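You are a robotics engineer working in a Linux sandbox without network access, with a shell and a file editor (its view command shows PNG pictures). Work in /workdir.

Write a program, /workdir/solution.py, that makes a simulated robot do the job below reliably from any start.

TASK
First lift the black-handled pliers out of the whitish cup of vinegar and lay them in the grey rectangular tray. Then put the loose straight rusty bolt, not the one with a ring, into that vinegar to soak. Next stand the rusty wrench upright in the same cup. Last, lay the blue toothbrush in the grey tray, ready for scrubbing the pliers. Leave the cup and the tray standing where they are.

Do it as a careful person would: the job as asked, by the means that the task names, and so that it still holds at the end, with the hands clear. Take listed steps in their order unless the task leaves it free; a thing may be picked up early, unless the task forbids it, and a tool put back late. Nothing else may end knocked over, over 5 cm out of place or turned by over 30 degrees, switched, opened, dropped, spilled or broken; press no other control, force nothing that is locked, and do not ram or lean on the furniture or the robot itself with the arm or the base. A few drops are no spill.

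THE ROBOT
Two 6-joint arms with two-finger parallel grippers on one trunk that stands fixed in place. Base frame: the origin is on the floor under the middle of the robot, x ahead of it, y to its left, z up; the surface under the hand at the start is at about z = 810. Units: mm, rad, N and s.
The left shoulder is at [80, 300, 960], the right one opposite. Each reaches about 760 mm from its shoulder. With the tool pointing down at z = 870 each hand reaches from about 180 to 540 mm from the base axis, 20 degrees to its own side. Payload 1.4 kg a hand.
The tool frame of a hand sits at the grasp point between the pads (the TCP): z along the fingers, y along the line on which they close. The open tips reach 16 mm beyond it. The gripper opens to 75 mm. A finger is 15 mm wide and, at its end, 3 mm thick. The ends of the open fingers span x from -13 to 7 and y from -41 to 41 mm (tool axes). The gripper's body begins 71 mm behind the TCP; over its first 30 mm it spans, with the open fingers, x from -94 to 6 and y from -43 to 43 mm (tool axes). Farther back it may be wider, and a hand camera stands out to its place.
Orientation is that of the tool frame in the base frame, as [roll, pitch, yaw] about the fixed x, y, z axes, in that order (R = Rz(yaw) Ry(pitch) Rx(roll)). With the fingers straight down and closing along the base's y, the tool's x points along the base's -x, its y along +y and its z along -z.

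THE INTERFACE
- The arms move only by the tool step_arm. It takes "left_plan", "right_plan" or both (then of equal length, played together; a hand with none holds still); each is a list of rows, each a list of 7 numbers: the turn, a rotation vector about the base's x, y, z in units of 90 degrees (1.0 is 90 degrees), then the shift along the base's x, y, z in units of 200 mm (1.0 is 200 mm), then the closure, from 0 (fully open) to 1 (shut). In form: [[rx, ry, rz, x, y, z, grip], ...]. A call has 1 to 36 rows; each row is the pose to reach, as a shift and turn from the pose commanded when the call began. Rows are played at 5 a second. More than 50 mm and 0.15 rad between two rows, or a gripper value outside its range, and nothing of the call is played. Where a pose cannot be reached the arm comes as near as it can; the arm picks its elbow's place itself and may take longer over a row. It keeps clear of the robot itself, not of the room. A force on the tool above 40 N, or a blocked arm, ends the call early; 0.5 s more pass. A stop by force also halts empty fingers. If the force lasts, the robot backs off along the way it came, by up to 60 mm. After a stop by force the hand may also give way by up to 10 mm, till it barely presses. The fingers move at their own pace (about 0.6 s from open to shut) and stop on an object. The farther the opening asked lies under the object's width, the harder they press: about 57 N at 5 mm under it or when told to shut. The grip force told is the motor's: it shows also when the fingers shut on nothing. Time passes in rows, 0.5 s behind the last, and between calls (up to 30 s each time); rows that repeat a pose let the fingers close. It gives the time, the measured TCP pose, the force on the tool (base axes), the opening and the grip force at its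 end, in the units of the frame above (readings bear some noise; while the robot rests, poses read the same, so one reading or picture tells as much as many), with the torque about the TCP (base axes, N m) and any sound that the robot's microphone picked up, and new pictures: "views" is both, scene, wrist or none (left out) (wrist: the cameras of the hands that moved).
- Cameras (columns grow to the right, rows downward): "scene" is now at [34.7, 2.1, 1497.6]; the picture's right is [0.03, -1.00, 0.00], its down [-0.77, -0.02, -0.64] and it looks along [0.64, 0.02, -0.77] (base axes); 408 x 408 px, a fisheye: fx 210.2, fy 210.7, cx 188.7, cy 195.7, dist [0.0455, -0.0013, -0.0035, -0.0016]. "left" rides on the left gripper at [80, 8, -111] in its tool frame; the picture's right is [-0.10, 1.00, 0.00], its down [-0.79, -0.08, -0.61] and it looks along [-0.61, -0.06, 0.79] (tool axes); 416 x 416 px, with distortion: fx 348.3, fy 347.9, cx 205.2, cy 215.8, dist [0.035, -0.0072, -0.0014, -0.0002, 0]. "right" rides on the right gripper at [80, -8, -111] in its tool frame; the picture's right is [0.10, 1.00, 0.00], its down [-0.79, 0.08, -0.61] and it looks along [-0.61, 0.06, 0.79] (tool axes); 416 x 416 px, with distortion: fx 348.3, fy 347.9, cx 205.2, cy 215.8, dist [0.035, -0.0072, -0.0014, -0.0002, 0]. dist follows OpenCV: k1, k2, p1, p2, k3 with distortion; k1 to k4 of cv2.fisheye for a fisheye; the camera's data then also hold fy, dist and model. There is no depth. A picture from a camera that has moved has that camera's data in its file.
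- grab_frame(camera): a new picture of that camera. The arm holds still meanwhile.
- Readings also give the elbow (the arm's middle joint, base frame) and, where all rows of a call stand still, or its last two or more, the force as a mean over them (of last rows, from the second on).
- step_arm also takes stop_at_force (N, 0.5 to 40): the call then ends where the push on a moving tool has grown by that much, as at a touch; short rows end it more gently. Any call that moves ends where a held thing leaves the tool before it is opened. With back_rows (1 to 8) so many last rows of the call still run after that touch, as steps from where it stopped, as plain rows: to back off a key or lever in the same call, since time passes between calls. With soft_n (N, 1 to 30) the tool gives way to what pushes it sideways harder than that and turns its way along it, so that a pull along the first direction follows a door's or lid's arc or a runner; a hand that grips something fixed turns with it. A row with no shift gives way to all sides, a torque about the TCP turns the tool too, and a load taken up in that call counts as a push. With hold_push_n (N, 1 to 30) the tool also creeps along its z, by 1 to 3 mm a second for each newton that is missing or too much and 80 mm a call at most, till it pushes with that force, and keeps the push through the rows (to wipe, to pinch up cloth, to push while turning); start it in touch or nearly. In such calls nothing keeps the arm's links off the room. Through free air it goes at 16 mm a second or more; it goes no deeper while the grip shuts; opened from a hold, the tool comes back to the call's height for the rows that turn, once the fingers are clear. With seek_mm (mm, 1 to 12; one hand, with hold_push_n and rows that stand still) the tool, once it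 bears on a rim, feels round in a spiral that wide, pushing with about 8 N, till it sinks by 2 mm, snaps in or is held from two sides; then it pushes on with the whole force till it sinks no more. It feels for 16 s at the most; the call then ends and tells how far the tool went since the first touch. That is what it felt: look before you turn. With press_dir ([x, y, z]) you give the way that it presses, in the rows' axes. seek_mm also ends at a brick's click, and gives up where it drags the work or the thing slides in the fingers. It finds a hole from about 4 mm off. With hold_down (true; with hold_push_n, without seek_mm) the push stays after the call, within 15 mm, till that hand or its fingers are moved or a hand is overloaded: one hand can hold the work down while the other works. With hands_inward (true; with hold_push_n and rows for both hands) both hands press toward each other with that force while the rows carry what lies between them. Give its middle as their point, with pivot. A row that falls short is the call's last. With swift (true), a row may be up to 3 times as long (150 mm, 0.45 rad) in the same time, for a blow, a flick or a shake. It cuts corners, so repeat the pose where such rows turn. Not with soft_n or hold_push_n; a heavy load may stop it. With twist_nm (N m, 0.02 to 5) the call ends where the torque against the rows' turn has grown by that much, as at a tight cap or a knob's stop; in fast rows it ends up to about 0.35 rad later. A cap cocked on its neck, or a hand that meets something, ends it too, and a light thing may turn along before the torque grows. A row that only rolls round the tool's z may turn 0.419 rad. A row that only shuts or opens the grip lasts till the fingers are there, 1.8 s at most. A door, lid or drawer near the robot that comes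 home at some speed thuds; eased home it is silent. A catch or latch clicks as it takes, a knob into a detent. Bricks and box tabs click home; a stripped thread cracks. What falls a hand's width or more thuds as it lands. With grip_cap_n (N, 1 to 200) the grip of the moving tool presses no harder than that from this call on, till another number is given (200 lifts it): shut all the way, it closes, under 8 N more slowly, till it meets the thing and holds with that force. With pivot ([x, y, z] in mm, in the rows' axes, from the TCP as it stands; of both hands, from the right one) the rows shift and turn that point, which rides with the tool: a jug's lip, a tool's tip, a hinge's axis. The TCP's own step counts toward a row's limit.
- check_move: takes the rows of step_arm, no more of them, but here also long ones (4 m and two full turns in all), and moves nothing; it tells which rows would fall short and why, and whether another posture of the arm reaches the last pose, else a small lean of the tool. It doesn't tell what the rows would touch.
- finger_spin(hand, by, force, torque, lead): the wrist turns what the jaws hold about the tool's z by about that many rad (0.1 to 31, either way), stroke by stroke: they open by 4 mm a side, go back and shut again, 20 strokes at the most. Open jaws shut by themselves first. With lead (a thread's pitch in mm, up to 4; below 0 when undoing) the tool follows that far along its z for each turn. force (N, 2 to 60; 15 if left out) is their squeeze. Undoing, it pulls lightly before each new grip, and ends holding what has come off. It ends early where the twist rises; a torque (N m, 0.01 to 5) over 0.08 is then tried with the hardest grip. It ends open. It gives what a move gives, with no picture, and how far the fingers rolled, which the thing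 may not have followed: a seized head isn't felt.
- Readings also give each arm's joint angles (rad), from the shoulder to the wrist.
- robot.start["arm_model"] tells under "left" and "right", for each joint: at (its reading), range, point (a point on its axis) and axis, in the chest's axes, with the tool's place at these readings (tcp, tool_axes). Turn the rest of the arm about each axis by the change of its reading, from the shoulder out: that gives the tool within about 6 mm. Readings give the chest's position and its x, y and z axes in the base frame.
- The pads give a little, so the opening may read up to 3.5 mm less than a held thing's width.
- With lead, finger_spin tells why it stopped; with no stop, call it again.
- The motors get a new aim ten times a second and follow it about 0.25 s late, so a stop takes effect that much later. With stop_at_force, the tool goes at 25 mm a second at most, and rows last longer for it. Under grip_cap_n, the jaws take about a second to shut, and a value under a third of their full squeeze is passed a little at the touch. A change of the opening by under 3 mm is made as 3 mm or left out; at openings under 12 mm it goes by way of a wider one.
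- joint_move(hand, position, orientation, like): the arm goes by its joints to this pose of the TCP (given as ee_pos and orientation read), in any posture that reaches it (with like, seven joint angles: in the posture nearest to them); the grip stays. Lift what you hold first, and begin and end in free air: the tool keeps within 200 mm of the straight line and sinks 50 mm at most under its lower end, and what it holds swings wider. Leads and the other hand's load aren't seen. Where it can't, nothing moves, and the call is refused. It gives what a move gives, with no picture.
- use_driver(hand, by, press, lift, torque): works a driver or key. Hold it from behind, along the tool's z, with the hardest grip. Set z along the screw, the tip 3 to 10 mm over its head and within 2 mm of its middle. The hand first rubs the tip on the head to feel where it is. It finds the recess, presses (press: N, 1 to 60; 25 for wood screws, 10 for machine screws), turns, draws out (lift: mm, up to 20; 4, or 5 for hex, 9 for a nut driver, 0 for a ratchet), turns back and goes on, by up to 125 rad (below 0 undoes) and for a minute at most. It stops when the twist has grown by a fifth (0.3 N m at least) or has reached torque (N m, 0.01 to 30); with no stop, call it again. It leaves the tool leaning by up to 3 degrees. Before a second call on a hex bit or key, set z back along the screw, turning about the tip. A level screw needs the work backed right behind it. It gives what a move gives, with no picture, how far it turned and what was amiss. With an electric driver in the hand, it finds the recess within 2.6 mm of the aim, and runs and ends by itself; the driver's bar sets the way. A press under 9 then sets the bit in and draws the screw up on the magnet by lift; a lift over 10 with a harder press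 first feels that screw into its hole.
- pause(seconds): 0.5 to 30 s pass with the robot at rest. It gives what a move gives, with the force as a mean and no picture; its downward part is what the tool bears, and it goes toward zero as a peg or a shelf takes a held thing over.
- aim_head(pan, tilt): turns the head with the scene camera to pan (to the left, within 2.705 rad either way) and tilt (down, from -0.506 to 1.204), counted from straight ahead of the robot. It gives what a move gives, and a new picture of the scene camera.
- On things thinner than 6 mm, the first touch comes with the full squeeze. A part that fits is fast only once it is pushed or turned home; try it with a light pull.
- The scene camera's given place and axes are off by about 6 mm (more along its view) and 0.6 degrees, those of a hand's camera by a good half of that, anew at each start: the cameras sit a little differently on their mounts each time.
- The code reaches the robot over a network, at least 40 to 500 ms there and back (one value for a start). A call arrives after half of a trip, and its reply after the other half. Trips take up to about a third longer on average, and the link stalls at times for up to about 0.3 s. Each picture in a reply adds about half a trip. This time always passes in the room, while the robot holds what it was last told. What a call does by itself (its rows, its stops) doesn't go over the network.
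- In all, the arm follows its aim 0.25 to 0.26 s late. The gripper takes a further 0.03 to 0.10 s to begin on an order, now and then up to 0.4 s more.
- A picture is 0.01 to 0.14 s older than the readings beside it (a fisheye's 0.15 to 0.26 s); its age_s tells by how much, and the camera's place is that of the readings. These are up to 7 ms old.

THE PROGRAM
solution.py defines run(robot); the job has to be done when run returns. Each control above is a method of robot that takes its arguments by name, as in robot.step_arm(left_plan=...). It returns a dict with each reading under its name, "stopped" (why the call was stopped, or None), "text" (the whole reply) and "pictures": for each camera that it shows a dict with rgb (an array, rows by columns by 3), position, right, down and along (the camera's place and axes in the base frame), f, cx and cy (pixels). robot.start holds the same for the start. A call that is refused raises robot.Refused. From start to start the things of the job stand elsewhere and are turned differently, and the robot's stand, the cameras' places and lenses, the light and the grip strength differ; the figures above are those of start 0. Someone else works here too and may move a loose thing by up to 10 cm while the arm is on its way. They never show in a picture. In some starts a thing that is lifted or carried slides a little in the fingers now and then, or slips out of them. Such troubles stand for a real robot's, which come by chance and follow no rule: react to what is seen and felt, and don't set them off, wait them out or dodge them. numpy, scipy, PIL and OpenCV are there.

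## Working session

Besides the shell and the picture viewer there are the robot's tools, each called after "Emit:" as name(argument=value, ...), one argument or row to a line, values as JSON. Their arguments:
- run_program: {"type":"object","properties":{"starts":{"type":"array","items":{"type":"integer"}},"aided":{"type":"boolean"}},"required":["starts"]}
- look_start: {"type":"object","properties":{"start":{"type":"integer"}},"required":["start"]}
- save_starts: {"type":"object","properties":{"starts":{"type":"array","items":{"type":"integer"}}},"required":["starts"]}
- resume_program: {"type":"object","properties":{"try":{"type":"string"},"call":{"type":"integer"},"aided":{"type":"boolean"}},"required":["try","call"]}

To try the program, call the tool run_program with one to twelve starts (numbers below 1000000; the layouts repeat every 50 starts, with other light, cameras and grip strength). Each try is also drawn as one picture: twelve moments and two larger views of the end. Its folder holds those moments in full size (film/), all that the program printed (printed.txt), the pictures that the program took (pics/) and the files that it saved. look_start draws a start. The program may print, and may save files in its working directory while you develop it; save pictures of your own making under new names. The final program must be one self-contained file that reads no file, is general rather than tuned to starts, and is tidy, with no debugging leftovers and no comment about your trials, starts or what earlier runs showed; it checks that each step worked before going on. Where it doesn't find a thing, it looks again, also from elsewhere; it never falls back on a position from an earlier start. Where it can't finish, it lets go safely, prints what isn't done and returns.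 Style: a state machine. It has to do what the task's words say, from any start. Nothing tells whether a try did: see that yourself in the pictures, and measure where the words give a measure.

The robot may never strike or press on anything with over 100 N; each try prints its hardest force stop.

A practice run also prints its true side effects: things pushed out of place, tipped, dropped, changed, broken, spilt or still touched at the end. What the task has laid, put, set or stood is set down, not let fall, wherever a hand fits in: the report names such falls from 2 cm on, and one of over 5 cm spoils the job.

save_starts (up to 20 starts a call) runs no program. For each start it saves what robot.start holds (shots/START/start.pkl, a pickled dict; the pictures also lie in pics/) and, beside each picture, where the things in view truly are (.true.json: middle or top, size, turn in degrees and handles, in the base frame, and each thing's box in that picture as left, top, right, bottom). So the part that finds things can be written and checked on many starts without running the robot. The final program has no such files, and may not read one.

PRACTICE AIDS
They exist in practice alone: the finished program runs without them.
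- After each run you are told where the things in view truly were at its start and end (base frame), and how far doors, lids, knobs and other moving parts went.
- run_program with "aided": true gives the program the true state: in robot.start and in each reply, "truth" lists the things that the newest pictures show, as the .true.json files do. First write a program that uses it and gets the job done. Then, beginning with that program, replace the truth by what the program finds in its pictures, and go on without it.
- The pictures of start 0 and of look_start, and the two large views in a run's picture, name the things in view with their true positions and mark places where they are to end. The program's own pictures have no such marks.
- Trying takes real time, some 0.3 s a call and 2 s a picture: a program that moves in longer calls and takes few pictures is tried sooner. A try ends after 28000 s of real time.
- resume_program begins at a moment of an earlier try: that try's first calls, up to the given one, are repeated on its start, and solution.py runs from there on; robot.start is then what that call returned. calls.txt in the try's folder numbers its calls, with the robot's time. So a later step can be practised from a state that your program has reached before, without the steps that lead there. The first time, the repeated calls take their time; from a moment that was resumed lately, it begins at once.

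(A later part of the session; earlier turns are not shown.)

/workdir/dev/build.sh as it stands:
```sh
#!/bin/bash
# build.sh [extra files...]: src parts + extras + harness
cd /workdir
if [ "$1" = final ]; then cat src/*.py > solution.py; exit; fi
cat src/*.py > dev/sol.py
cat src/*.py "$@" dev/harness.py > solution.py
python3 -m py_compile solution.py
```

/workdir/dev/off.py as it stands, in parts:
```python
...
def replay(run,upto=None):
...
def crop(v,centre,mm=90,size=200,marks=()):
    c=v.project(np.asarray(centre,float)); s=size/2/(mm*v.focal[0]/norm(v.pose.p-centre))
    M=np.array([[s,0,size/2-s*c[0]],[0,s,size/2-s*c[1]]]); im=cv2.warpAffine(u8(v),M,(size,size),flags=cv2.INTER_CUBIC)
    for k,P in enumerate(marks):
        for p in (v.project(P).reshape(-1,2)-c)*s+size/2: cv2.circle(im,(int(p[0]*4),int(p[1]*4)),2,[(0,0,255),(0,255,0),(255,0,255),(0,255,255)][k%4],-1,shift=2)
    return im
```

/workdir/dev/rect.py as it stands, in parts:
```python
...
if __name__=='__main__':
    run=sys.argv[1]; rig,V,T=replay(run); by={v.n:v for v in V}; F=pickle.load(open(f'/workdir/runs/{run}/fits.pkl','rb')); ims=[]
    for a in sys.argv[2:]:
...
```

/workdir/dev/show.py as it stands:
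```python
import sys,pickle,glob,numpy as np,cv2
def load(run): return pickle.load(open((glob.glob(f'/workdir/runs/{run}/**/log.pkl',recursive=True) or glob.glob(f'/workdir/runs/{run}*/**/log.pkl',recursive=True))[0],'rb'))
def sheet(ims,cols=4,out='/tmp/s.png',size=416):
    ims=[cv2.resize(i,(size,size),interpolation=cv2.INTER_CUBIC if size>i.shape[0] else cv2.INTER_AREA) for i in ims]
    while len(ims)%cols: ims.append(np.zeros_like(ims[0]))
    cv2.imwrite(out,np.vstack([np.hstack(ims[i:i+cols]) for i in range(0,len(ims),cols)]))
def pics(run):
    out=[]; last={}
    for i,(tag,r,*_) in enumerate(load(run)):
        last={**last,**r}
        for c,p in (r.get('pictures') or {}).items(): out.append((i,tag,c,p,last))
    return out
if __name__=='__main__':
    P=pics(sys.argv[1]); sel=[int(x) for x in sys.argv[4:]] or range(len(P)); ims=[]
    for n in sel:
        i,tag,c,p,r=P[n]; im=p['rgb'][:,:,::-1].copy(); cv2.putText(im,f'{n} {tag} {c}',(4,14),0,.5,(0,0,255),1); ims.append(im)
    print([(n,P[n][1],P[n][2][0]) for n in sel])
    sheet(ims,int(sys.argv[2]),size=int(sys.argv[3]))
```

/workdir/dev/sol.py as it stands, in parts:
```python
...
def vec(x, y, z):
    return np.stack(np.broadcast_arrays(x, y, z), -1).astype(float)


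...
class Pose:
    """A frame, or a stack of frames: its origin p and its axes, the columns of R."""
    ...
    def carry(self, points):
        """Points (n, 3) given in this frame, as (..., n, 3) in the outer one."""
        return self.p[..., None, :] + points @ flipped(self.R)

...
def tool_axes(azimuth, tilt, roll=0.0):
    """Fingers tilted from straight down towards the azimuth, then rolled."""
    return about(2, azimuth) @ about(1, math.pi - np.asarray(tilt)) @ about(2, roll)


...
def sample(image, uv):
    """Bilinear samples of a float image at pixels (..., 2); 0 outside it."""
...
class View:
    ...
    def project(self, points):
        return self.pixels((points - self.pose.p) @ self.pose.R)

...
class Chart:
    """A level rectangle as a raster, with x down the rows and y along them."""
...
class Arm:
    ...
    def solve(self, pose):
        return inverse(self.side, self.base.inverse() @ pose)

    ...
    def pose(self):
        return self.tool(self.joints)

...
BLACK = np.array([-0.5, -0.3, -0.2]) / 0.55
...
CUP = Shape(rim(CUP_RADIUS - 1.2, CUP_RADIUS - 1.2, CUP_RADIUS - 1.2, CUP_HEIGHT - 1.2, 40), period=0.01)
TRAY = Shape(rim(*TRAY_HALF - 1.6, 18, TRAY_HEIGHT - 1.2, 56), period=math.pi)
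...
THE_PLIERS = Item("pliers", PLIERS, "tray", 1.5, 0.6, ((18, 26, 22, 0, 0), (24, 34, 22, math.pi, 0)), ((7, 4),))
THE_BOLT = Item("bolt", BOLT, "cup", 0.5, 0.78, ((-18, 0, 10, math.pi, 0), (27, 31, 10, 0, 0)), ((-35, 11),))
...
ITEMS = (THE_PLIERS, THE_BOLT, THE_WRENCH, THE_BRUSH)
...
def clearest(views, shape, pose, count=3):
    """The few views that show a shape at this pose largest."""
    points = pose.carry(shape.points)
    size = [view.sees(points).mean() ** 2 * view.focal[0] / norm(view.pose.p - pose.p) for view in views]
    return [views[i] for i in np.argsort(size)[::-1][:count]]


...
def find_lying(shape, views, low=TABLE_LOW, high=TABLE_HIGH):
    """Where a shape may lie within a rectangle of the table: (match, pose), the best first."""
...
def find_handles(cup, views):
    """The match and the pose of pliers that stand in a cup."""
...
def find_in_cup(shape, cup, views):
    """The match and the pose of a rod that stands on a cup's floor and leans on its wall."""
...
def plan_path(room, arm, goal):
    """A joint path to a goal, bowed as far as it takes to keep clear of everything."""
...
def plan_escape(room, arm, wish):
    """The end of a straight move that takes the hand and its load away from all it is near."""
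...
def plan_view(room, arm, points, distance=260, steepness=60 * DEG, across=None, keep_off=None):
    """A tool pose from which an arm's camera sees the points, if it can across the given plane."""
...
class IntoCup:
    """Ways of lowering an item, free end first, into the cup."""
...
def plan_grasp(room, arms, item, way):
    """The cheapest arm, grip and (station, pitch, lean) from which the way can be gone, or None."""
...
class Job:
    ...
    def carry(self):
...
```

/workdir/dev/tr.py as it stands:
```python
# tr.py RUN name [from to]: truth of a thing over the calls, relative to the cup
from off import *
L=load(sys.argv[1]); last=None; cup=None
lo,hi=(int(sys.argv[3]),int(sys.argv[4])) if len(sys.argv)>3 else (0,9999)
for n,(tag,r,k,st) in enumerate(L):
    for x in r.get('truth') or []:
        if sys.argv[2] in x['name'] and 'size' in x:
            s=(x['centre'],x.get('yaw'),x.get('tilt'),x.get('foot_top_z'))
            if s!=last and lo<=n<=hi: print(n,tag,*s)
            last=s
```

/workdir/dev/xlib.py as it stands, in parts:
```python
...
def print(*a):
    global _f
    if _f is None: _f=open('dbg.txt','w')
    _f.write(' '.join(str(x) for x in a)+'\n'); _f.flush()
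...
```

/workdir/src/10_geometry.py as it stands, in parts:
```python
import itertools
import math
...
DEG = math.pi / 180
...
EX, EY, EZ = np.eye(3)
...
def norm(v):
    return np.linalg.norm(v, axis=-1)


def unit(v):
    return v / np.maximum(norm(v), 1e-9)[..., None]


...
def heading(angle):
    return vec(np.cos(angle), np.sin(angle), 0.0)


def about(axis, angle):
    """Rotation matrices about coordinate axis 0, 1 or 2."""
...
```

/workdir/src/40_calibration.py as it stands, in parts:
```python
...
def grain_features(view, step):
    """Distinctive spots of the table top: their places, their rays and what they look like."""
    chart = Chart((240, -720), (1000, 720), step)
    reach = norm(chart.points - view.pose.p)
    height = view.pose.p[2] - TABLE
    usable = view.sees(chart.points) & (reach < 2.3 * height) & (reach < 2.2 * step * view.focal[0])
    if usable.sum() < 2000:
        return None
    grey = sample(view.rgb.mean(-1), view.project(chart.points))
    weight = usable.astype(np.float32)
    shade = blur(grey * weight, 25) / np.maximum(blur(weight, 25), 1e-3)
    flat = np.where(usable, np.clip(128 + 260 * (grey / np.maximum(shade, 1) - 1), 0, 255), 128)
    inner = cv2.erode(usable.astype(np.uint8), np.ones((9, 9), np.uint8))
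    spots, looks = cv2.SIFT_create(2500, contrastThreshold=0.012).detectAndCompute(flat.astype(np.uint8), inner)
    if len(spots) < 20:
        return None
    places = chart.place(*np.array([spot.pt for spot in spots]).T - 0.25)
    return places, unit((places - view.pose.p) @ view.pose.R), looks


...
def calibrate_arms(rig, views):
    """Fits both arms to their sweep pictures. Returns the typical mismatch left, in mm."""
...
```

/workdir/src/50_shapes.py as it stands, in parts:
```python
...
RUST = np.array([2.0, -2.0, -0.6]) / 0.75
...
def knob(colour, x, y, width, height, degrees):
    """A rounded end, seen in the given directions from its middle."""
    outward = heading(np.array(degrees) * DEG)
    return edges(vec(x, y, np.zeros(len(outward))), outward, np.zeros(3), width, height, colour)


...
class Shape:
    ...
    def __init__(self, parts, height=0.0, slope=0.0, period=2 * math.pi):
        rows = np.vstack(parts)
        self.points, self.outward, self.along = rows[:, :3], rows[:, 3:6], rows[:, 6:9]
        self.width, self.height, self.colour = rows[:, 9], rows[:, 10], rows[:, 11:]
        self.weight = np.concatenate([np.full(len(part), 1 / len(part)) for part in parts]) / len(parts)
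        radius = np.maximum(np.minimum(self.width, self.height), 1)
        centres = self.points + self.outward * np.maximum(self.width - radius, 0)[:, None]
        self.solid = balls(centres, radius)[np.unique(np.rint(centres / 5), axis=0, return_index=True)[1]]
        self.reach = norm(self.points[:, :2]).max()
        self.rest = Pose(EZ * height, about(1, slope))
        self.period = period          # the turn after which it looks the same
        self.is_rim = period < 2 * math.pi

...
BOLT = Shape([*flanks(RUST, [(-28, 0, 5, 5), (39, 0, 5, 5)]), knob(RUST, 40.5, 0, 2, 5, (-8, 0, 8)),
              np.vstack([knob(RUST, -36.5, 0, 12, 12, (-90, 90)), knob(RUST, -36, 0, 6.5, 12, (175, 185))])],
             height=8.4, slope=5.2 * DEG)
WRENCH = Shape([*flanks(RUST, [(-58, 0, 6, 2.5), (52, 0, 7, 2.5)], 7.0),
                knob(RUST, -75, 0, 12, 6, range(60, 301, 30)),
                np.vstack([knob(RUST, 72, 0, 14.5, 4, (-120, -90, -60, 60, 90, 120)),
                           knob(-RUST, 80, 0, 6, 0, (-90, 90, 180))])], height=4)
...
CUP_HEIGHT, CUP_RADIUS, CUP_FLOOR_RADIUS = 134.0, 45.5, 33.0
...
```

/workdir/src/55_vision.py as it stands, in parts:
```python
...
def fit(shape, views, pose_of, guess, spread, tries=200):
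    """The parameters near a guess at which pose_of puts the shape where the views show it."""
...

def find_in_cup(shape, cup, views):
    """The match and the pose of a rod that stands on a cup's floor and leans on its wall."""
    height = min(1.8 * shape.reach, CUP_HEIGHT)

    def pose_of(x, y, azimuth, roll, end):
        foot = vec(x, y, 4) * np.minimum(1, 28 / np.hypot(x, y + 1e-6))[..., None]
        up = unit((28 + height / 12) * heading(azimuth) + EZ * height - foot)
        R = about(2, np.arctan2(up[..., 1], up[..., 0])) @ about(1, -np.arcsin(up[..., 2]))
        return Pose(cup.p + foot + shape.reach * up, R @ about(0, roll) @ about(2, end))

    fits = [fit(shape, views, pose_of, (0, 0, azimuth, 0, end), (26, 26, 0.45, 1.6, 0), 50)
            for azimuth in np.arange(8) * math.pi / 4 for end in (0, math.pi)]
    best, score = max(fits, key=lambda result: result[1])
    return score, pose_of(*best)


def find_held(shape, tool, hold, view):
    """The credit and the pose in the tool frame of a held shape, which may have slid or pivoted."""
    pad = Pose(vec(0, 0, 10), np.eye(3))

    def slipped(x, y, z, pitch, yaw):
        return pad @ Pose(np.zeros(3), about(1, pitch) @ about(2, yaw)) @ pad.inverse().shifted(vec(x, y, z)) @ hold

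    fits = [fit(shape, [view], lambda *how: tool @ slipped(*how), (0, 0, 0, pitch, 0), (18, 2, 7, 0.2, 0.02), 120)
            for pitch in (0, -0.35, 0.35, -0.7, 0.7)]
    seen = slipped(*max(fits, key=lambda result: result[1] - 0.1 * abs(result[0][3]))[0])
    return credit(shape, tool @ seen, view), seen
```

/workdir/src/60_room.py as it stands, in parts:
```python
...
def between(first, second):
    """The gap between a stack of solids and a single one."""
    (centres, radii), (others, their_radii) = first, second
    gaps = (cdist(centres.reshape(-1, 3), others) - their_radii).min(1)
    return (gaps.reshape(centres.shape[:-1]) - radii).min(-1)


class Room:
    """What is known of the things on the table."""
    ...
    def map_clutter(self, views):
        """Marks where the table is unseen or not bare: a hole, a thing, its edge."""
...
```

Emit:
run_program(
  starts=[2,3,4,5,8,9,13,17],
  aided=true,
)

```text
start 2: the program did not end by itself; ended at 158 s after 59 calls; force stops 0; side effects: none; picture: runs/014_start2/film.png
truly, at the start (base frame, mm): long-nose pliers middle [591.0, 148.0, 889.0], turned -155.0 degrees; soaking tray middle [602.0, -84.0, 832.0], turned 71.0 degrees; coach bolt middle [412.0, 4.0, 822.0], turned -55.0 degrees; fish print cup middle [580.0, 154.0, 877.0], turned -90.0 degrees; old wrench middle [429.0, 315.0, 814.0], turned -167.0 degrees; blue toothbrush middle [491.0, -304.0, 818.0], turned 0.0 degrees; pliers handle middle [582.0, 172.0, 893.0], turned to -0.0 degrees (shut 0.0, open 42.0); green toothbrush middle [590.0, -550.0, 818.0], turned -70.0 degrees; rinse cup middle [810.0, -156.0, 877.0], turned -60.0 degrees; plain cup middle [800.0, 494.0, 877.0], turned -90.0 degrees
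truly, at the end (base frame, mm): long-nose pliers middle [344.0, -66.0, 815.0], turned 106.0 degrees; soaking tray middle [602.0, -84.0, 832.0], turned 71.0 degrees; fish print cup middle [580.0, 154.0, 877.0], turned -90.0 degrees; old wrench middle [429.0, 315.0, 814.0], turned -167.0 degrees; blue toothbrush middle [491.0, -304.0, 818.0], turned 0.0 degrees; pliers handle middle [371.0, -63.0, 815.0], turned to -0.0 degrees (shut 0.0, open 42.0); green toothbrush middle [590.0, -550.0, 818.0], turned -70.0 degrees; rinse cup middle [810.0, -156.0, 877.0], turned -60.0 degrees
truly, parts that move: pliers handle turns from 0 (shut) to 42 (open) degrees: -0 at the start, -0 to -0 on the way, -0 at the end

start 3: the program did not end by itself; ended at 156 s after 60 calls; force stops 0; side effects: none; picture: runs/014_start3/film.png
truly, at the start (base frame, mm): long-nose pliers middle [591.0, 117.0, 889.0], turned -155.0 degrees; soaking tray middle [601.0, -127.0, 832.0], turned 85.0 degrees; coach bolt middle [313.0, -120.0, 822.0], turned 38.0 degrees; fish print cup middle [580.0, 123.0, 877.0], turned -90.0 degrees; old wrench middle [522.0, 286.0, 814.0], turned -22.0 degrees; blue toothbrush middle [408.0, -252.0, 818.0], turned 3.0 degrees; pliers handle middle [582.0, 141.0, 893.0], turned to -0.0 degrees (shut 0.0, open 42.0); eye bolt middle [620.0, 413.0, 814.0], turned -60.0 degrees; green toothbrush middle [590.0, -500.0, 818.0], turned -70.0 degrees; dry leaf scrap middle [727.0, 275.0, 811.0], turned -90.0 degrees; hinge middle [633.0, 539.0, 813.0], turned -15.0 degrees; rinse cup middle [810.0, -187.0, 877.0], turned -60.0 degrees; plain cup middle [800.0, 463.0, 877.0], turned -90.0 degrees
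truly, at the end (base frame, mm): long-nose pliers middle [373.0, -9.0, 815.0], turned 140.0 degrees; soaking tray middle [601.0, -127.0, 832.0], turned 85.0 degrees; coach bolt middle [313.0, -120.0, 822.0], turned 38.0 degrees; blue toothbrush middle [408.0, -252.0, 818.0], turned 3.0 degrees; pliers handle middle [394.0, 8.0, 815.0], turned to -0.0 degrees (shut 0.0, open 42.0); green toothbrush middle [590.0, -500.0, 818.0], turned -70.0 degrees; rinse cup middle [810.0, -187.0, 877.0], turned -60.0 degrees
truly, parts that move: pliers handle turns from 0 (shut) to 42 (open) degrees: -0 at the start, -0 to -0 on the way, -0 at the end

start 4: the program did not end by itself; ended at 424 s after 172 calls; force stops 0; side effects: toothbrush is still touched; picture: runs/014_start4/film.png
truly, at the start (base frame, mm): long-nose pliers middle [627.0, 154.0, 889.0], turned -155.0 degrees; soaking tray middle [645.0, -172.0, 832.0], turned 78.0 degrees; coach bolt middle [414.0, 90.0, 822.0], turned 41.0 degrees; fish print cup middle [616.0, 160.0, 877.0], turned -90.0 degrees; old wrench middle [405.0, 301.0, 814.0], turned -83.0 degrees; blue toothbrush middle [426.0, -134.0, 818.0], turned 114.0 degrees; pliers handle middle [618.0, 178.0, 893.0], turned to -0.0 degrees (shut 0.0, open 42.0); green toothbrush middle [590.0, -500.0, 818.0], turned -70.0 degrees
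truly, at the end (base frame, mm): long-nose pliers middle [670.0, -200.0, 819.0], turned -99.0 degrees; soaking tray middle [645.0, -172.0, 832.0], turned 78.0 degrees; fish print cup middle [616.0, 160.0, 877.0], turned -90.0 degrees; old wrench middle [582.0, 170.0, 900.0], turned -27.0 degrees; blue toothbrush middle [625.0, -180.0, 900.0], turned 94.0 degrees; pliers handle middle [645.0, -192.0, 819.0], turned to 0.0 degrees (shut 0.0, open 42.0); rinse cup middle [846.0, -150.0, 877.0], turned -60.0 degrees; spoon middle [986.0, -90.0, 819.0], turned -82.0 degrees
truly, parts that move: pliers handle turns from 0 (shut) to 42 (open) degrees: -0 at the start, -0 to -0 on the way, 0 at the end
The pliers: in the tray.
The bolt: in the cup.
The wrench: in the cup.

start 5: the program ran to its end; ended at 448 s after 199 calls; force stops 0; side effects: none; picture: runs/014_start5/film.png
truly, at the start (base frame, mm): long-nose pliers middle [591.0, 79.0, 889.0], turned -155.0 degrees; soaking tray middle [606.0, -153.0, 832.0], turned 100.0 degrees; coach bolt middle [357.0, -110.0, 822.0], turned 174.0 degrees; fish print cup middle [580.0, 85.0, 877.0], turned -90.0 degrees; old wrench middle [471.0, 229.0, 814.0], turned 147.0 degrees; blue toothbrush middle [414.0, -389.0, 818.0], turned 158.0 degrees; eye bolt middle [620.0, 375.0, 814.0], turned -60.0 degrees; pliers handle middle [582.0, 103.0, 893.0], turned to -0.0 degrees (shut 0.0, open 42.0); green toothbrush middle [590.0, -500.0, 818.0], turned -70.0 degrees; dry leaf scrap middle [727.0, 275.0, 811.0], turned -90.0 degrees; rinse cup middle [810.0, -225.0, 877.0], turned -60.0 degrees; plain cup middle [800.0, 425.0, 877.0], turned -90.0 degrees
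truly, at the end (base frame, mm): long-nose pliers middle [606.0, -141.0, 819.0], turned 89.0 degrees; soaking tray middle [606.0, -153.0, 832.0], turned 100.0 degrees; fish print cup middle [580.0, 85.0, 877.0], turned -90.0 degrees; old wrench middle [576.0, 56.0, 898.0], turned 106.0 degrees; blue toothbrush middle [620.0, -146.0, 830.0], turned 98.0 degrees; green toothbrush middle [590.0, -500.0, 818.0], turned -70.0 degrees; hinge middle [633.0, 501.0, 813.0], turned -15.0 degrees; eye bolt middle [620.0, 375.0, 814.0], turned -60.0 degrees
truly, parts that move: pliers handle turns from 0 (shut) to 42 (open) degrees: -0 at the start, -0 to 0.1 on the way, 0.1 at the end
The pliers: in the tray.
The bolt: in the cup.
The wrench: in the cup.
The toothbrush: in the tray.
All done.

start 8: the program did not end by itself; ended at 122 s after 49 calls; force stops 0; side effects: soak cup is still touched; pliers is still touched; pliers arm is still touched; picture: runs/014_start8/film.png
truly, at the start (base frame, mm): long-nose pliers middle [641.0, 124.0, 889.0], turned -155.0 degrees; soaking tray middle [657.0, -87.0, 832.0], turned -69.0 degrees; coach bolt middle [496.0, -176.0, 822.0], turned -41.0 degrees; fish print cup middle [630.0, 130.0, 877.0], turned -90.0 degrees; old wrench middle [543.0, 309.0, 814.0], turned -5.0 degrees; blue toothbrush middle [399.0, -348.0, 818.0], turned 35.0 degrees
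truly, at the end (base frame, mm): long-nose pliers middle [641.0, 124.0, 889.0], turned -155.0 degrees; soaking tray middle [657.0, -87.0, 832.0], turned -69.0 degrees; coach bolt middle [496.0, -176.0, 822.0], turned -41.0 degrees; fish print cup middle [630.0, 130.0, 877.0], turned -90.0 degrees; old wrench middle [543.0, 309.0, 814.0], turned -5.0 degrees; soak cup top [630.0, 130.0, 814.0], turned -90.0 degrees; pliers handle middle [632.0, 149.0, 894.0], turned to -0.0 degrees (shut 0.0, open 42.0); rinse cup middle [860.0, -180.0, 877.0], turned -60.0 degrees; eye bolt middle [670.0, 420.0, 814.0], turned -60.0 degrees; plain cup middle [850.0, 470.0, 877.0], turned -90.0 degrees; hinge middle [683.0, 546.0, 813.0], turned -15.0 degrees; vinegar bottle middle [1090.0, 40.0, 936.0], turned -82.0 degrees
truly, parts that move: pliers handle turns from 0 (shut) to 42 (open) degrees: -0 at the start, -0 to -0 on the way, -0 at the end

start 9: the program ran to its end; ended at 332 s after 129 calls; force stops 0; side effects: none; picture: runs/014_start9/film.png
truly, at the start (base frame, mm): long-nose pliers middle [641.0, 201.0, 889.0], turned -155.0 degrees; soaking tray middle [660.0, 76.0, 832.0], turned 1.0 degrees; coach bolt middle [615.0, -43.0, 822.0], turned 27.0 degrees; fish print cup middle [630.0, 207.0, 877.0], turned -90.0 degrees; old wrench middle [391.0, 234.0, 814.0], turned 178.0 degrees; soak cup top [630.0, 207.0, 814.0], turned -90.0 degrees; blue toothbrush middle [548.0, -186.0, 818.0], turned -82.0 degrees; green toothbrush middle [640.0, -500.0, 818.0], turned -70.0 degrees
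truly, at the end (base frame, mm): long-nose pliers middle [661.0, 80.0, 819.0], turned 176.0 degrees; soaking tray middle [660.0, 76.0, 832.0], turned 1.0 degrees; coach bolt middle [678.0, -29.0, 822.0], turned 31.0 degrees; fish print cup middle [630.0, 207.0, 877.0], turned -90.0 degrees; old wrench middle [391.0, 234.0, 814.0], turned 178.0 degrees; blue toothbrush middle [548.0, -186.0, 818.0], turned -82.0 degrees; green toothbrush middle [640.0, -500.0, 818.0], turned -70.0 degrees
truly, parts that move: pliers handle turns from 0 (shut) to 42 (open) degrees: -0 at the start, -0 to -0 on the way, 0 at the end
The pliers: in the tray.
pick: no hand can take the bolt
pick: no hand can take the bolt
pick: no hand can take the bolt
pick: no hand can take the bolt
pick: no hand can take the bolt
Not done: the bolt into the cup.
Not done: the wrench into the cup.
Not done: the toothbrush into the tray.

start 13: the program ran to its end; ended at 569 s after 221 calls; force stops 0; side effects: none; picture: runs/014_start13/film.png
truly, at the start (base frame, mm): long-nose pliers middle [591.0, -16.0, 889.0], turned -155.0 degrees; soaking tray middle [608.0, -309.0, 832.0], turned -179.0 degrees; coach bolt middle [334.0, -207.0, 822.0], turned -125.0 degrees; fish print cup middle [580.0, -10.0, 877.0], turned -90.0 degrees; old wrench middle [382.0, -3.0, 814.0], turned -65.0 degrees; blue toothbrush middle [404.0, -520.0, 818.0], turned -42.0 degrees; eye bolt middle [620.0, 280.0, 814.0], turned -60.0 degrees; pliers handle middle [582.0, 8.0, 893.0], turned to -0.0 degrees (shut 0.0, open 42.0); green toothbrush middle [590.0, -600.0, 818.0], turned -70.0 degrees; plain cup middle [800.0, 330.0, 877.0], turned -90.0 degrees; rinse cup middle [810.0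, -320.0, 877.0], turned -60.0 degrees
truly, at the end (base frame, mm): long-nose pliers middle [603.0, -336.0, 819.0], turned -171.0 degrees; soaking tray middle [607.0, -303.0, 832.0], turned 180.0 degrees; fish print cup middle [581.0, -10.0, 877.0], turned -90.0 degrees; old wrench middle [604.0, 8.0, 898.0], turned 1.0 degrees; blue toothbrush middle [604.0, -284.0, 822.0], turned 11.0 degrees; green toothbrush middle [590.0, -600.0, 818.0], turned -70.0 degrees
truly, parts that move: pliers handle turns from 0 (shut) to 42 (open) degrees: -0 at the start, -0 to -0 on the way, -0 at the end; dial turns from 0 (shut) to 355 (open) degrees: 0 at the start, 0 to 0 on the way, 0 at the end
The pliers: in the tray.
pick: the right arm stopped in row 7 (right hand): the held thing left the tool; the commanded pose is now the measured one
The bolt: in the cup.
The wrench: in the cup.
The toothbrush: in the tray.
All done.

start 17: the program ran to its end; ended at 553 s after 211 calls; force stops 0; side effects: long-nose pliers was let fall 3 cm into its place; picture: runs/014_start17/film.png
truly, at the start (base frame, mm): soaking tray middle [725.0, -160.0, 832.0], turned 90.0 degrees; coach bolt middle [567.0, -5.0, 822.0], turned 93.0 degrees; fish print cup middle [723.0, 160.0, 877.0], turned -90.0 degrees; old wrench middle [464.0, 182.0, 814.0], turned -40.0 degrees; soak cup top [723.0, 160.0, 814.0], turned -90.0 degrees; blue toothbrush middle [549.0, -284.0, 818.0], turned -137.0 degrees
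truly, at the end (base frame, mm): long-nose pliers middle [759.0, -173.0, 819.0], turned -90.0 degrees; soaking tray middle [728.0, -160.0, 832.0], turned 90.0 degrees; fish print cup middle [724.0, 159.0, 877.0], turned -89.0 degrees; old wrench middle [703.0, 149.0, 897.0], turned -103.0 degrees; blue toothbrush middle [715.0, -164.0, 822.0], turned 96.0 degrees; green toothbrush middle [640.0, -500.0, 818.0], turned -70.0 degrees
truly, parts that move: pliers handle turns from 0 (shut) to 42 (open) degrees: -0 at the start, -0 to -0 on the way, -0 at the end
The pliers: in the tray.
The bolt: in the cup.
The wrench: in the cup.
The toothbrush: in the tray.
All done.
```

```bash
cd /workdir; for s in 2 3 4 8; do echo == $s; ls -la --time-style=full-iso runs/014_start$s | awk '{print $5,$7,$9}' | tr '\n' ';'; echo; tail -3 runs/014_start$s/dbg.txt; tail -5 runs/014_start$s/printed.txt; tail -2 runs/014_start$s/calls.txt | cut -c1-200; done; free -m; ls -la --time-style=full-iso runs/014_start{5,9,13,17}/dbg.txt; dmesg 2>/dev/null | tail -3
```

```text
== 2
  ;4096 02:02:08.579054882 .;4096 01:57:17.779042616 ..;1176 00:00:00.000000000 calls.txt;953 02:01:57.487054414 dbg.txt;4096 02:02:08.551054880 film;952861 00:00:00.000000000 film.png;4096 02:01:52.894650219 pics;0 01:57:16.095807887 printed.txt;81443 01:57:15.793977261 solution.py;
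   settle [2.1 0.5 2.1] -> [2.1 0.5 2.1] 0
   settle [ 1.6 -2.   5.3] -> [ 1.2 -1.6  3.1] 1
SEEK pliers call 60 pic 23 t=158
58 155.9 s step_arm
59 158.2 s step_arm
== 3
  ;4096 02:02:00.891054557 .;4096 01:57:17.779042616 ..;1196 00:00:00.000000000 calls.txt;963 02:01:50.367054113 dbg.txt;4096 02:02:00.851054556 film;1018262 00:00:00.000000000 film.png;4096 02:01:46.343613743 pics;0 01:57:18.067952897 printed.txt;81443 01:57:17.785624615 solution.py;
   settle [ 0.2 -0.6  0.9] -> [ 0.2 -0.6  0.9] 0
   settle [ 1.3 -1.9  4.3] -> [ 1.2 -2.1  2.9] 1
SEEK pliers call 61 pic 23 t=156
59 153.6 s step_arm
60 155.8 s step_arm
== 4
  ;4096 02:08:18.479070483 .;4096 01:57:17.779042616 ..;3582 00:00:00.000000000 calls.txt;4615 02:07:48.667069226 dbg.txt;4096 02:08:18.415070481 film;985378 00:00:00.000000000 film.png;4096 02:07:36.813952819 pics;71 02:07:14.111067768 printed.txt;81443 01:57:16.338092610 solution.py;
CARRY toothbrush call 171 pic 60 t=418
   settle [-0.9  0.3 -1.2] -> [-0.9  0.3 -1.2] 0
INSPECT toothbrush call 172 pic 60 t=423
The pliers: in the tray.
The bolt: in the cup.
The wrench: in the cup.
171 422.8 s step_arm
172 424.2 s step_arm
== 8
  ;4096 02:01:33.171053388 .;4096 01:57:17.779042616 ..;972 00:00:00.000000000 calls.txt;798 02:00:49.807051559 dbg.txt;4096 02:01:33.159053388 film;973908 00:00:00.000000000 film.png;4096 02:00:50.775443427 pics;0 01:57:18.015543740 printed.txt;81443 01:57:17.730002866 solution.py;
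   settle [-0.6 -0.5  0.2] -> [-0.6 -0.5  0.2] 0
   settle [-0.5  0.1  1.2] -> [-0.5  0.1  1.2] 0
   closed to 63.4
48 122.0 s step_arm
49 122.1 s grab_frame
               total        used        free      shared  buff/cache   available
Mem:            3984         350        3534          13         319        3634
Swap:              0           0           0
-rw-r--r-- 1 agent agent 6411 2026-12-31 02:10:41.655076522 +0000 runs/014_start13/dbg.txt
-rw-r--r-- 1 agent agent 6024 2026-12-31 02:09:55.751074586 +0000 runs/014_start17/dbg.txt
-rw-r--r-- 1 agent agent 5166 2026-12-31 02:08:45.287071614 +0000 runs/014_start5/dbg.txt
-rw-r--r-- 1 agent agent 4121 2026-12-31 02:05:15.703062774 +0000 runs/014_start9/dbg.txt
```

```bash
cd /workdir/dev && cat > _a.py <<'EOF'
from off import *
import resource
def rss(t):
    print(t,resource.getrusage(resource.RUSAGE_SELF).ru_maxrss//1024,'MB', '%.1fs'%(time.process_time()))
rig,V,T=replay('013_start0',39); rss('load')
calibrate_arms(rig,V); rss('calib')
room=Room(); room.cup=find_lying(CUP,V)[0][1]; room.tray=find_lying(TRAY,V)[0][1]; rss('cup'); room.map_clutter(V)
for it in ITEMS[1:]: room.places[it]=find_lying(it.shape,V)[0][1]
room.places[THE_PLIERS]=find_handles(room.cup,clearest(V,CUP,room.cup,6))[1]; rss('items')
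arm=rig.arms['left']; p=plan_view(room,arm,room.cup.carry(CUP.points)); rss('view')
plan_grasp(room,list(rig.arms.values()),THE_BOLT,IntoCup(room,THE_BOLT)); rss('grasp')
plan_escape(room,arm,40); rss('esc')
try: plan_path(room,arm,arm.solve(Pose(vec(500,-100,870),tool_axes(-.7,.4))))
except Trouble as e: print(e)
rss('path')
EOF
OMP_NUM_THREADS=1 python3 _a.py; cd ..; python3 - <<'EOF'
p='/workdir/src/60_room.py'; s=open(p).read()
s=s.replace('''    gaps = (cdist(centres.reshape(-1, 3), others) - their_radii).min(1)
''','''    flat = centres.reshape(-1, 3)
    gaps = np.concatenate([(cdist(part, others) - their_radii).min(1)
                           for part in np.array_split(flat, len(flat) // 1000 + 1)])
''')
open(p,'w').write(s)
p='/workdir/src/40_calibration.py'; s=open(p).read()
s=s.replace('''    grey = sample(view.rgb.mean(-1), view.project(chart.points))
''','''    chart = Chart(chart.points[usable].min(0), chart.points[usable].max(0) + step / 2, step)
    left, top, width, height = cv2.boundingRect(usable.astype(np.uint8))
    usable = usable[top:top + height, left:left + width]
    grey = sample(view.rgb.mean(-1), view.project(chart.points))
''')
open(p,'w').write(s)
EOF
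dev/build.sh; cd dev; OMP_NUM_THREADS=1 python3 _a.py
```

```text
load 184 MB 0.6s
calib 501 MB 13.5s
cup 501 MB 17.9s
items 501 MB 24.7s
view 661 MB 25.4s
grasp 661 MB 27.8s
esc 1370 MB 29.8s
the left arm has no clear way
path 2395 MB 33.4s
load 184 MB 0.4s
calib 391 MB 8.5s
cup 436 MB 13.1s
items 454 MB 19.9s
view 454 MB 20.3s
grasp 454 MB 22.3s
esc 454 MB 23.4s
the left arm has no clear way
path 467 MB 25.3s
```

```bash
cd /workdir && sed -n '/^PICK pliers/,/CHOOSE bolt/p' runs/014_start17/dbg.txt | grep -v CHOOSE; cd dev; python3 tr.py 014_start17 long-nose 65 100;  python3 tr.py 014_start17 tray; cd ..; echo; grep -B6 -A8 STOP runs/014_start13/dbg.txt; grep -h -A1 -E "NEG" runs/014*/dbg.txt | grep incup; grep -h -A1 "^SEEK [bw]" runs/014*/dbg.txt | grep incup; cd dev; python3 tr.py 014_start13 tray;
```

```text
PICK pliers call 68 pic 24 t=182
   grasp IntoTray ('right', 0, array([24.5, -3.9, -5.6]))
   #10 again PLIERS 0.74 [385.2 -38.6 815.5] yaw 100 moved [1.5 0.5 0. ] -0.7
   settle [-1.  -0.3 -0.3] -> [-1.  -0.3 -0.3] 0
   closed to 20.2
CARRY pliers call 78 pic 27 t=202
   settle [-0.9 -0.2  0.7] -> [-0.9 -0.2  0.7] 0
INSPECT pliers call 80 pic 27 t=216
   #11 held PLIERS 0.58 [ 728.4 -186.3  909.3] yaw -99 slid [-3.7 -0.7  4.4] pitch 0 chg 7
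   #12 again TRAY 0.44 [ 706.1 -160.3  810. ] yaw 90 moved [-4.4 -3.2  0. ] -0.3
CARRY pliers call 84 pic 29 t=224
   settle [-0.6 -0.8 -8.2] -> [-0.8 -0.5 -2.3] 1
INSPECT pliers call 86 pic 29 t=228
   #13 held PLIERS 0.62 [ 727.8 -171.5  910.4] yaw -98 slid [ 0.4 -0.   1.6] pitch -1 chg 3
   #14 again TRAY 0.43 [ 706.  -159.3  810. ] yaw 90 moved [-4.6 -2.2  0. ] -0.2
LOWER pliers call 87 pic 30 t=228
   settle [-0.6  0.5  6.8] -> [2.2 1.8 1. ] 2
RELEASE pliers call 91 pic 31 t=234
SEEK pliers call 96 pic 33 t=244
   #15 handles HANDLES 0.37 [708.6 163.9 888.1] yaw 171 
   #16 lying PLIERS 0.82 [ 734.5 -165.1  815.5] yaw -93 next [0.47, 0.43]
75 pick [379.0, -44.0, 816.0] 101.0 2 [807.0, 824.0]
77 pick [384.0, -41.0, 863.0] 101.0 3 [856.0, 870.0]
78 carry [628.0, -100.0, 947.0] -60.0 37 [902.0, 992.0]
79 carry [747.0, -189.0, 923.0] -98.0 42 [899.0, 947.0]
84 carry [745.0, -174.0, 919.0] -97.0 43 [894.0, 945.0]
85 carry [745.0, -174.0, 925.0] -97.0 43 [899.0, 950.0]
87 lower [746.0, -173.0, 860.0] -97.0 44 [835.0, 886.0]
88 lower [745.0, -173.0, 849.0] -97.0 43 [823.0, 874.0]
89 lower [749.0, -172.0, 854.0] -96.0 44 [829.0, 879.0]
91 release [759.0, -173.0, 819.0] -90.0 1 [812.0, 827.0]
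0 start [725.0, -160.0, 832.0] 90.0 0 [810.0, 855.0]
91 release [728.0, -160.0, 832.0] 90.0 0 [810.0, 855.0]

CHOOSE bolt call 106 pic 38 t=290
PICK bolt call 106 pic 38 t=290
   grasp IntoCup ('right', 0, array([-10.7,  -2.6,   1.4]))
   #20 again BOLT 0.92 [ 349.  -275.7  818.4] yaw -155 moved [2.2 1.1 0. ] -0.0
   settle [-1.2  0.3 -0.5] -> [-1.2  0.3 -0.5] 0
   closed to 9.2
   STOP 115 stopped in row 7 (right hand): the held thing left the tool; the commanded pose is now the measured one
   TROUBLE the right arm stopped in row 7 (right hand): the held thing left the tool; the commanded pose is now the measured one
RECOVER bolt call 116 pic 41 t=310
SEEK bolt call 118 pic 41 t=316
   #21 lying BOLT 0.97 [ 344.3 -280.1  818.4] yaw -159 next [0.52, 0.38]
CHOOSE bolt call 121 pic 42 t=320
PICK bolt call 121 pic 42 t=320
   grasp IntoCup ('right', 0, array([-11.7,  -0.5,  -3.6]))
   #22 again BOLT 0.93 [ 345.5 -278.4  818.4] yaw -159 moved [1.2 1.7 0. ] 0.3
   #17 incup BOLT 0.20 [574.9 -12.6 846.3] yaw 146 tilt 37
   #17 incup BOLT 0.21 [712.3 156.6 844.3] yaw -123 tilt 41
   #15 incup BOLT 0.22 [604.7 158.5 846. ] yaw -122 tilt 38
   #15 incup BOLT 0.20 [573.8  82.3 846.2] yaw -129 tilt 37
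   #17 incup BOLT 0.20 [621.4 193.8 843.3] yaw -93 tilt 42
   #25 incup BOLT 0.34 [593.7 -19.3 848.4] yaw 30 tilt 32
   #31 incup WRENCH 0.39 [597.4   0.2 890.2] yaw 179 tilt 18
   #25 incup BOLT 0.38 [726.9 162.4 850.6] yaw 46 tilt 25
   #31 incup WRENCH 0.34 [702.9 127.5 891.7] yaw -155 tilt 12
   #21 incup BOLT 0.33 [625.5 156.7 851. ] yaw 147 tilt 24
   #27 incup WRENCH 0.26 [588.2 159.2 886.8] yaw 136 tilt 24
   #21 incup BOLT 0.36 [592.   90.2 847.8] yaw -41 tilt 33
   #25 incup WRENCH 0.31 [580.2  66.2 886.6] yaw -143 tilt 23
0 start [608.0, -309.0, 832.0] -179.0 0 [810.0, 855.0]
84 release [608.0, -307.0, 832.0] -180.0 0 [810.0, 855.0]
211 release [607.0, -303.0, 832.0] 180.0 0 [810.0, 855.0]
```

```bash
cd /workdir/dev && cat > _a.py <<'EOF'
from off import *
import copy
def recol(sh,c):
    s=copy.copy(sh); s.colour=np.sign(sh.colour[:,:1])*c; return s
ims=[]
for run in [['014_start5','014_start13'],['014_start17','014_start9']][int(sys.argv[1])]:
    rig,V,T=replay(run); by={v.n:v for v in V}; F=pickle.load(open(f'/workdir/runs/{run}/fits.pkl','rb')); L=load(run)
    for k,(kind,name,score,(p,R),ns) in enumerate([f for f in F if f[0]=='incup']):
        vs=[by[n] for n in ns]; cup=Pose(*L[ns[0]][3]['room']['cup']); out=[]
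        for nm in ('BOLT','WRENCH'):
            for c in (BLACK*2,BLACK*3.5):
                t0=time.time(); s,pose=find_in_cup(recol(getattr(sol,nm),c),cup,vs); out.append('%.2f'%s)
            if nm==name: ims+=[crop(v,cup.p+[0,0,90],110,220,[pose.carry(getattr(sol,nm).points)]) for v in vs]
        print(run,['empty','bolt','both'][k],out,'%.1fs'%(time.time()-t0))
sheet(ims,6,size=220,out='/tmp/s%s.png'%sys.argv[1])
EOF
(OMP_NUM_THREADS=1 python3 _a.py 0 & OMP_NUM_THREADS=1 python3 _a.py 1; wait); python3 -c "
import cv2,numpy as np
cv2.imwrite('/tmp/s.png',np.vstack([cv2.imread('/tmp/s0.png'),cv2.imread('/tmp/s1.png')[:220]]))"
```

```text
014_start17 empty ['0.36', '0.46', '0.27', '0.36'] 0.5s
014_start17 bolt ['0.62', '0.69', '0.37', '0.43'] 0.4s
014_start17 both ['0.49', '0.49', '0.37', '0.43'] 0.6s
014_start9 empty ['0.32', '0.44', '0.25', '0.37'] 0.6s
014_start5 empty ['0.36', '0.45', '0.35', '0.46'] 0.4s
014_start5 bolt ['0.60', '0.59', '0.34', '0.46'] 0.5s
014_start5 both ['0.66', '0.69', '0.44', '0.54'] 0.6s
014_start13 empty ['0.36', '0.48', '0.30', '0.43'] 0.4s
014_start13 bolt ['0.60', '0.67', '0.38', '0.46'] 0.4s
014_start13 both ['0.50', '0.61', '0.49', '0.57'] 0.5s
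```

View /tmp/s.png

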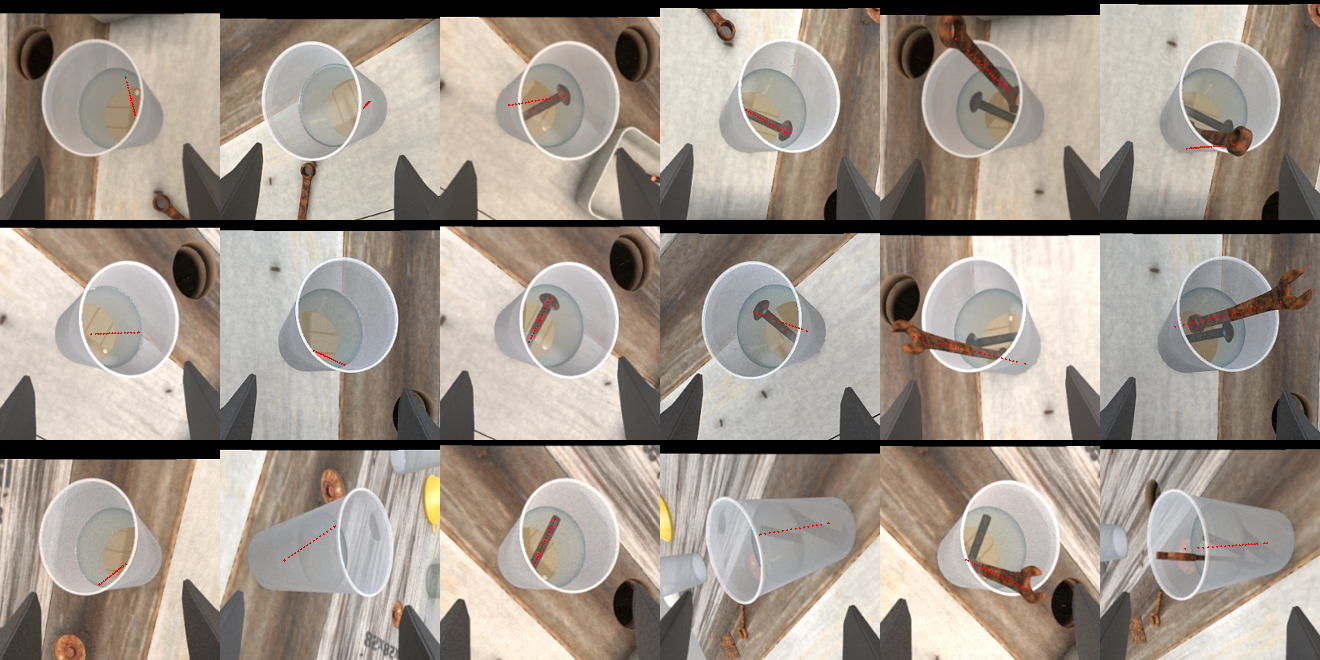

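```bash
cd /workdir && python3 - <<'EOF'
p='/workdir/src/55_vision.py'; s=open(p).read()
a=s.index('def find_in_cup'); b=s.index('def find_held')
s=s[:a]+'''def without_wall(view, cup):
    """A copy of a view that is blind where the cup's milky wall is in the way."""
    ring = heading(np.arange(36) * 10 * DEG)
    mouth = (CUP_RADIUS - 4) * ring + CUP_HEIGHT * EZ
    body = np.vstack([CUP_RADIUS * ring + CUP_HEIGHT * EZ, CUP_FLOOR_RADIUS * ring])
    clear = np.ones(view.free.shape, np.uint8)
    for outline, value in ((body, 0), (mouth, 1)):
        cv2.fillConvexPoly(clear, cv2.convexHull(view.project(cup.carry(outline)).astype(np.int32)), value)
    view = copy.copy(view)
    view.free = view.free * clear
    return view


def find_in_cup(shape, cup, views):
    """The match and the pose of a rusty rod that stands on a cup's floor and leans on its wall."""
    views = [without_wall(view, cup) for view in views]
    soaked = copy.copy(shape)
    soaked.colour = np.sign(shape.colour[:, :1]) * (RUST + BLACK)
    height = min(1.8 * shape.reach, CUP_HEIGHT)

    def pose_of(x, y, z, azimuth, out, roll, end):
        foot = vec(x, y, 0) * np.minimum(1, 30 / np.hypot(x, y + 1e-6))[..., None]
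        up = unit(out[..., None] * heading(azimuth) + EZ * height - foot)
        R = about(2, np.arctan2(up[..., 1], up[..., 0])) @ about(1, -np.arcsin(up[..., 2]))
        return Pose(cup.p + foot + vec(0, 0, z) + shape.reach * up, R @ about(0, roll) @ about(2, end))

    fits = [fit(soaked, views, pose_of, (0, 0, 8, azimuth, 22 + height / 8, 0, end), (26, 26, 5, 0.4, 8, 1.6, 0), 80)
            for azimuth in np.arange(10) * math.pi / 5 for end in (0, math.pi)]
    best, score = fit(soaked, views, pose_of, max(fits, key=lambda result: result[1])[0], (8, 8, 6, 0.15, 5, 0.8, 0))
    return score, pose_of(*best)


'''+s[b:]
open(p,'w').write(s)
p='/workdir/src/10_geometry.py'; s=open(p).read()
s=s.replace("import itertools","import copy\nimport itertools")
open(p,'w').write(s)
p='/workdir/src/50_shapes.py'; s=open(p).read()
s=s.replace("self.reach = norm(self.points[:, :2]).max()","self.reach = (norm(self.solid[:, :2]) + self.solid[:, 3]).max()")
s=s.replace("np.vstack([knob(RUST, -36.5, 0, 12, 12, (-90, 90)), knob(RUST, -36, 0, 6.5, 12, (175, 185))])]","np.vstack([knob(RUST, -36.5, 0, 12, 12, (-90, 90)), knob(RUST, -36, 0, 6.5, 12, (175, 185))])]")
open(p,'w').write(s)
EOF
dev/build.sh; cd dev; cat > _a.py <<'EOF'
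from off import *
print(BOLT.reach,WRENCH.reach)
ims=[]
for run in [['014_start5','014_start13','013_start0'],['014_start17','014_start9','013_start1']][int(sys.argv[1])]:
    rig,V,T=replay(run); by={v.n:v for v in V}; F=pickle.load(open(f'/workdir/runs/{run}/fits.pkl','rb')); L=load(run)
    sets=[f[4] for f in F if f[0]=='incup'] or {'013_start0':[[128,131],[168,171]],'013_start1':[]}[run]
    for k,ns in enumerate(sets):
        vs=[by[n] for n in ns]; cup=Pose(*L[ns[0]][3]['room']['cup']); out=[]; k+=run<'014'
        for nm in ('BOLT','WRENCH'):
            t0=time.time(); s,pose=find_in_cup(getattr(sol,nm),cup,vs); out.append('%.2f'%s)
            if k==1+(nm=='WRENCH'):
                ims+=[crop(v,cup.p+[0,0,90],110,220,[pose.carry(getattr(sol,nm).points)]) for v in vs]
                t=vs[1].truth; tt=t['coach bolt' if k==1 else 'old wrench']; out.append((pose.p-cup.p-(np.array(tt['centre'])-t['fish print cup']['centre']+[0,0,67]),round(np.arcsin(abs(pose.R[2,0]))/DEG)-tt['tilt']))
        print(run,['empty','bolt','both'][k],*out,'%.1fs'%(time.time()-t0))
sheet(ims,4,size=220,out='/tmp/s%s.png'%sys.argv[1])
EOF
(OMP_NUM_THREADS=1 python3 _a.py 0 & OMP_NUM_THREADS=1 python3 _a.py 1; wait); python3 -c "
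import cv2,numpy as np
cv2.imwrite('/tmp/s.png',np.vstack([cv2.imread('/tmp/s0.png'),cv2.imread('/tmp/s1.png')[:220]]))"
```

```text
48.5 87.0
014_start17 empty 0.64 0.48 1.0s
014_start17 bolt 0.92 (array([11.6,  5.9,  9.9]), 1) 0.65 1.0s
014_start17 both 0.81 0.83 (array([ 15.2, -17.9,  -3.7]), -6) 1.0s
014_start9 empty 0.58 0.45 1.2s
48.5 87.0
014_start5 empty 0.40 0.39 1.0s
014_start5 bolt 0.62 (array([ 9.8,  5. , 13.4]), -27) 0.40 1.0s
014_start5 both 0.66 0.67 (array([ 3.2, -2. ,  7.5]), -3) 1.0s
014_start13 empty 0.43 0.33 1.0s
014_start13 bolt 0.59 (array([ 4.3,  0.1, 13.1]), -79) 0.40 1.0s
014_start13 both 0.62 0.59 (array([-1. ,  0.5,  9.2]), 1) 1.1s
013_start0 bolt 0.67 (array([12.7, 11.8, 11.8]), 22) 0.48 1.2s
013_start0 both 0.69 0.77 (array([ 4.5,  1.3, -1.1]), 0) 1.1s
```

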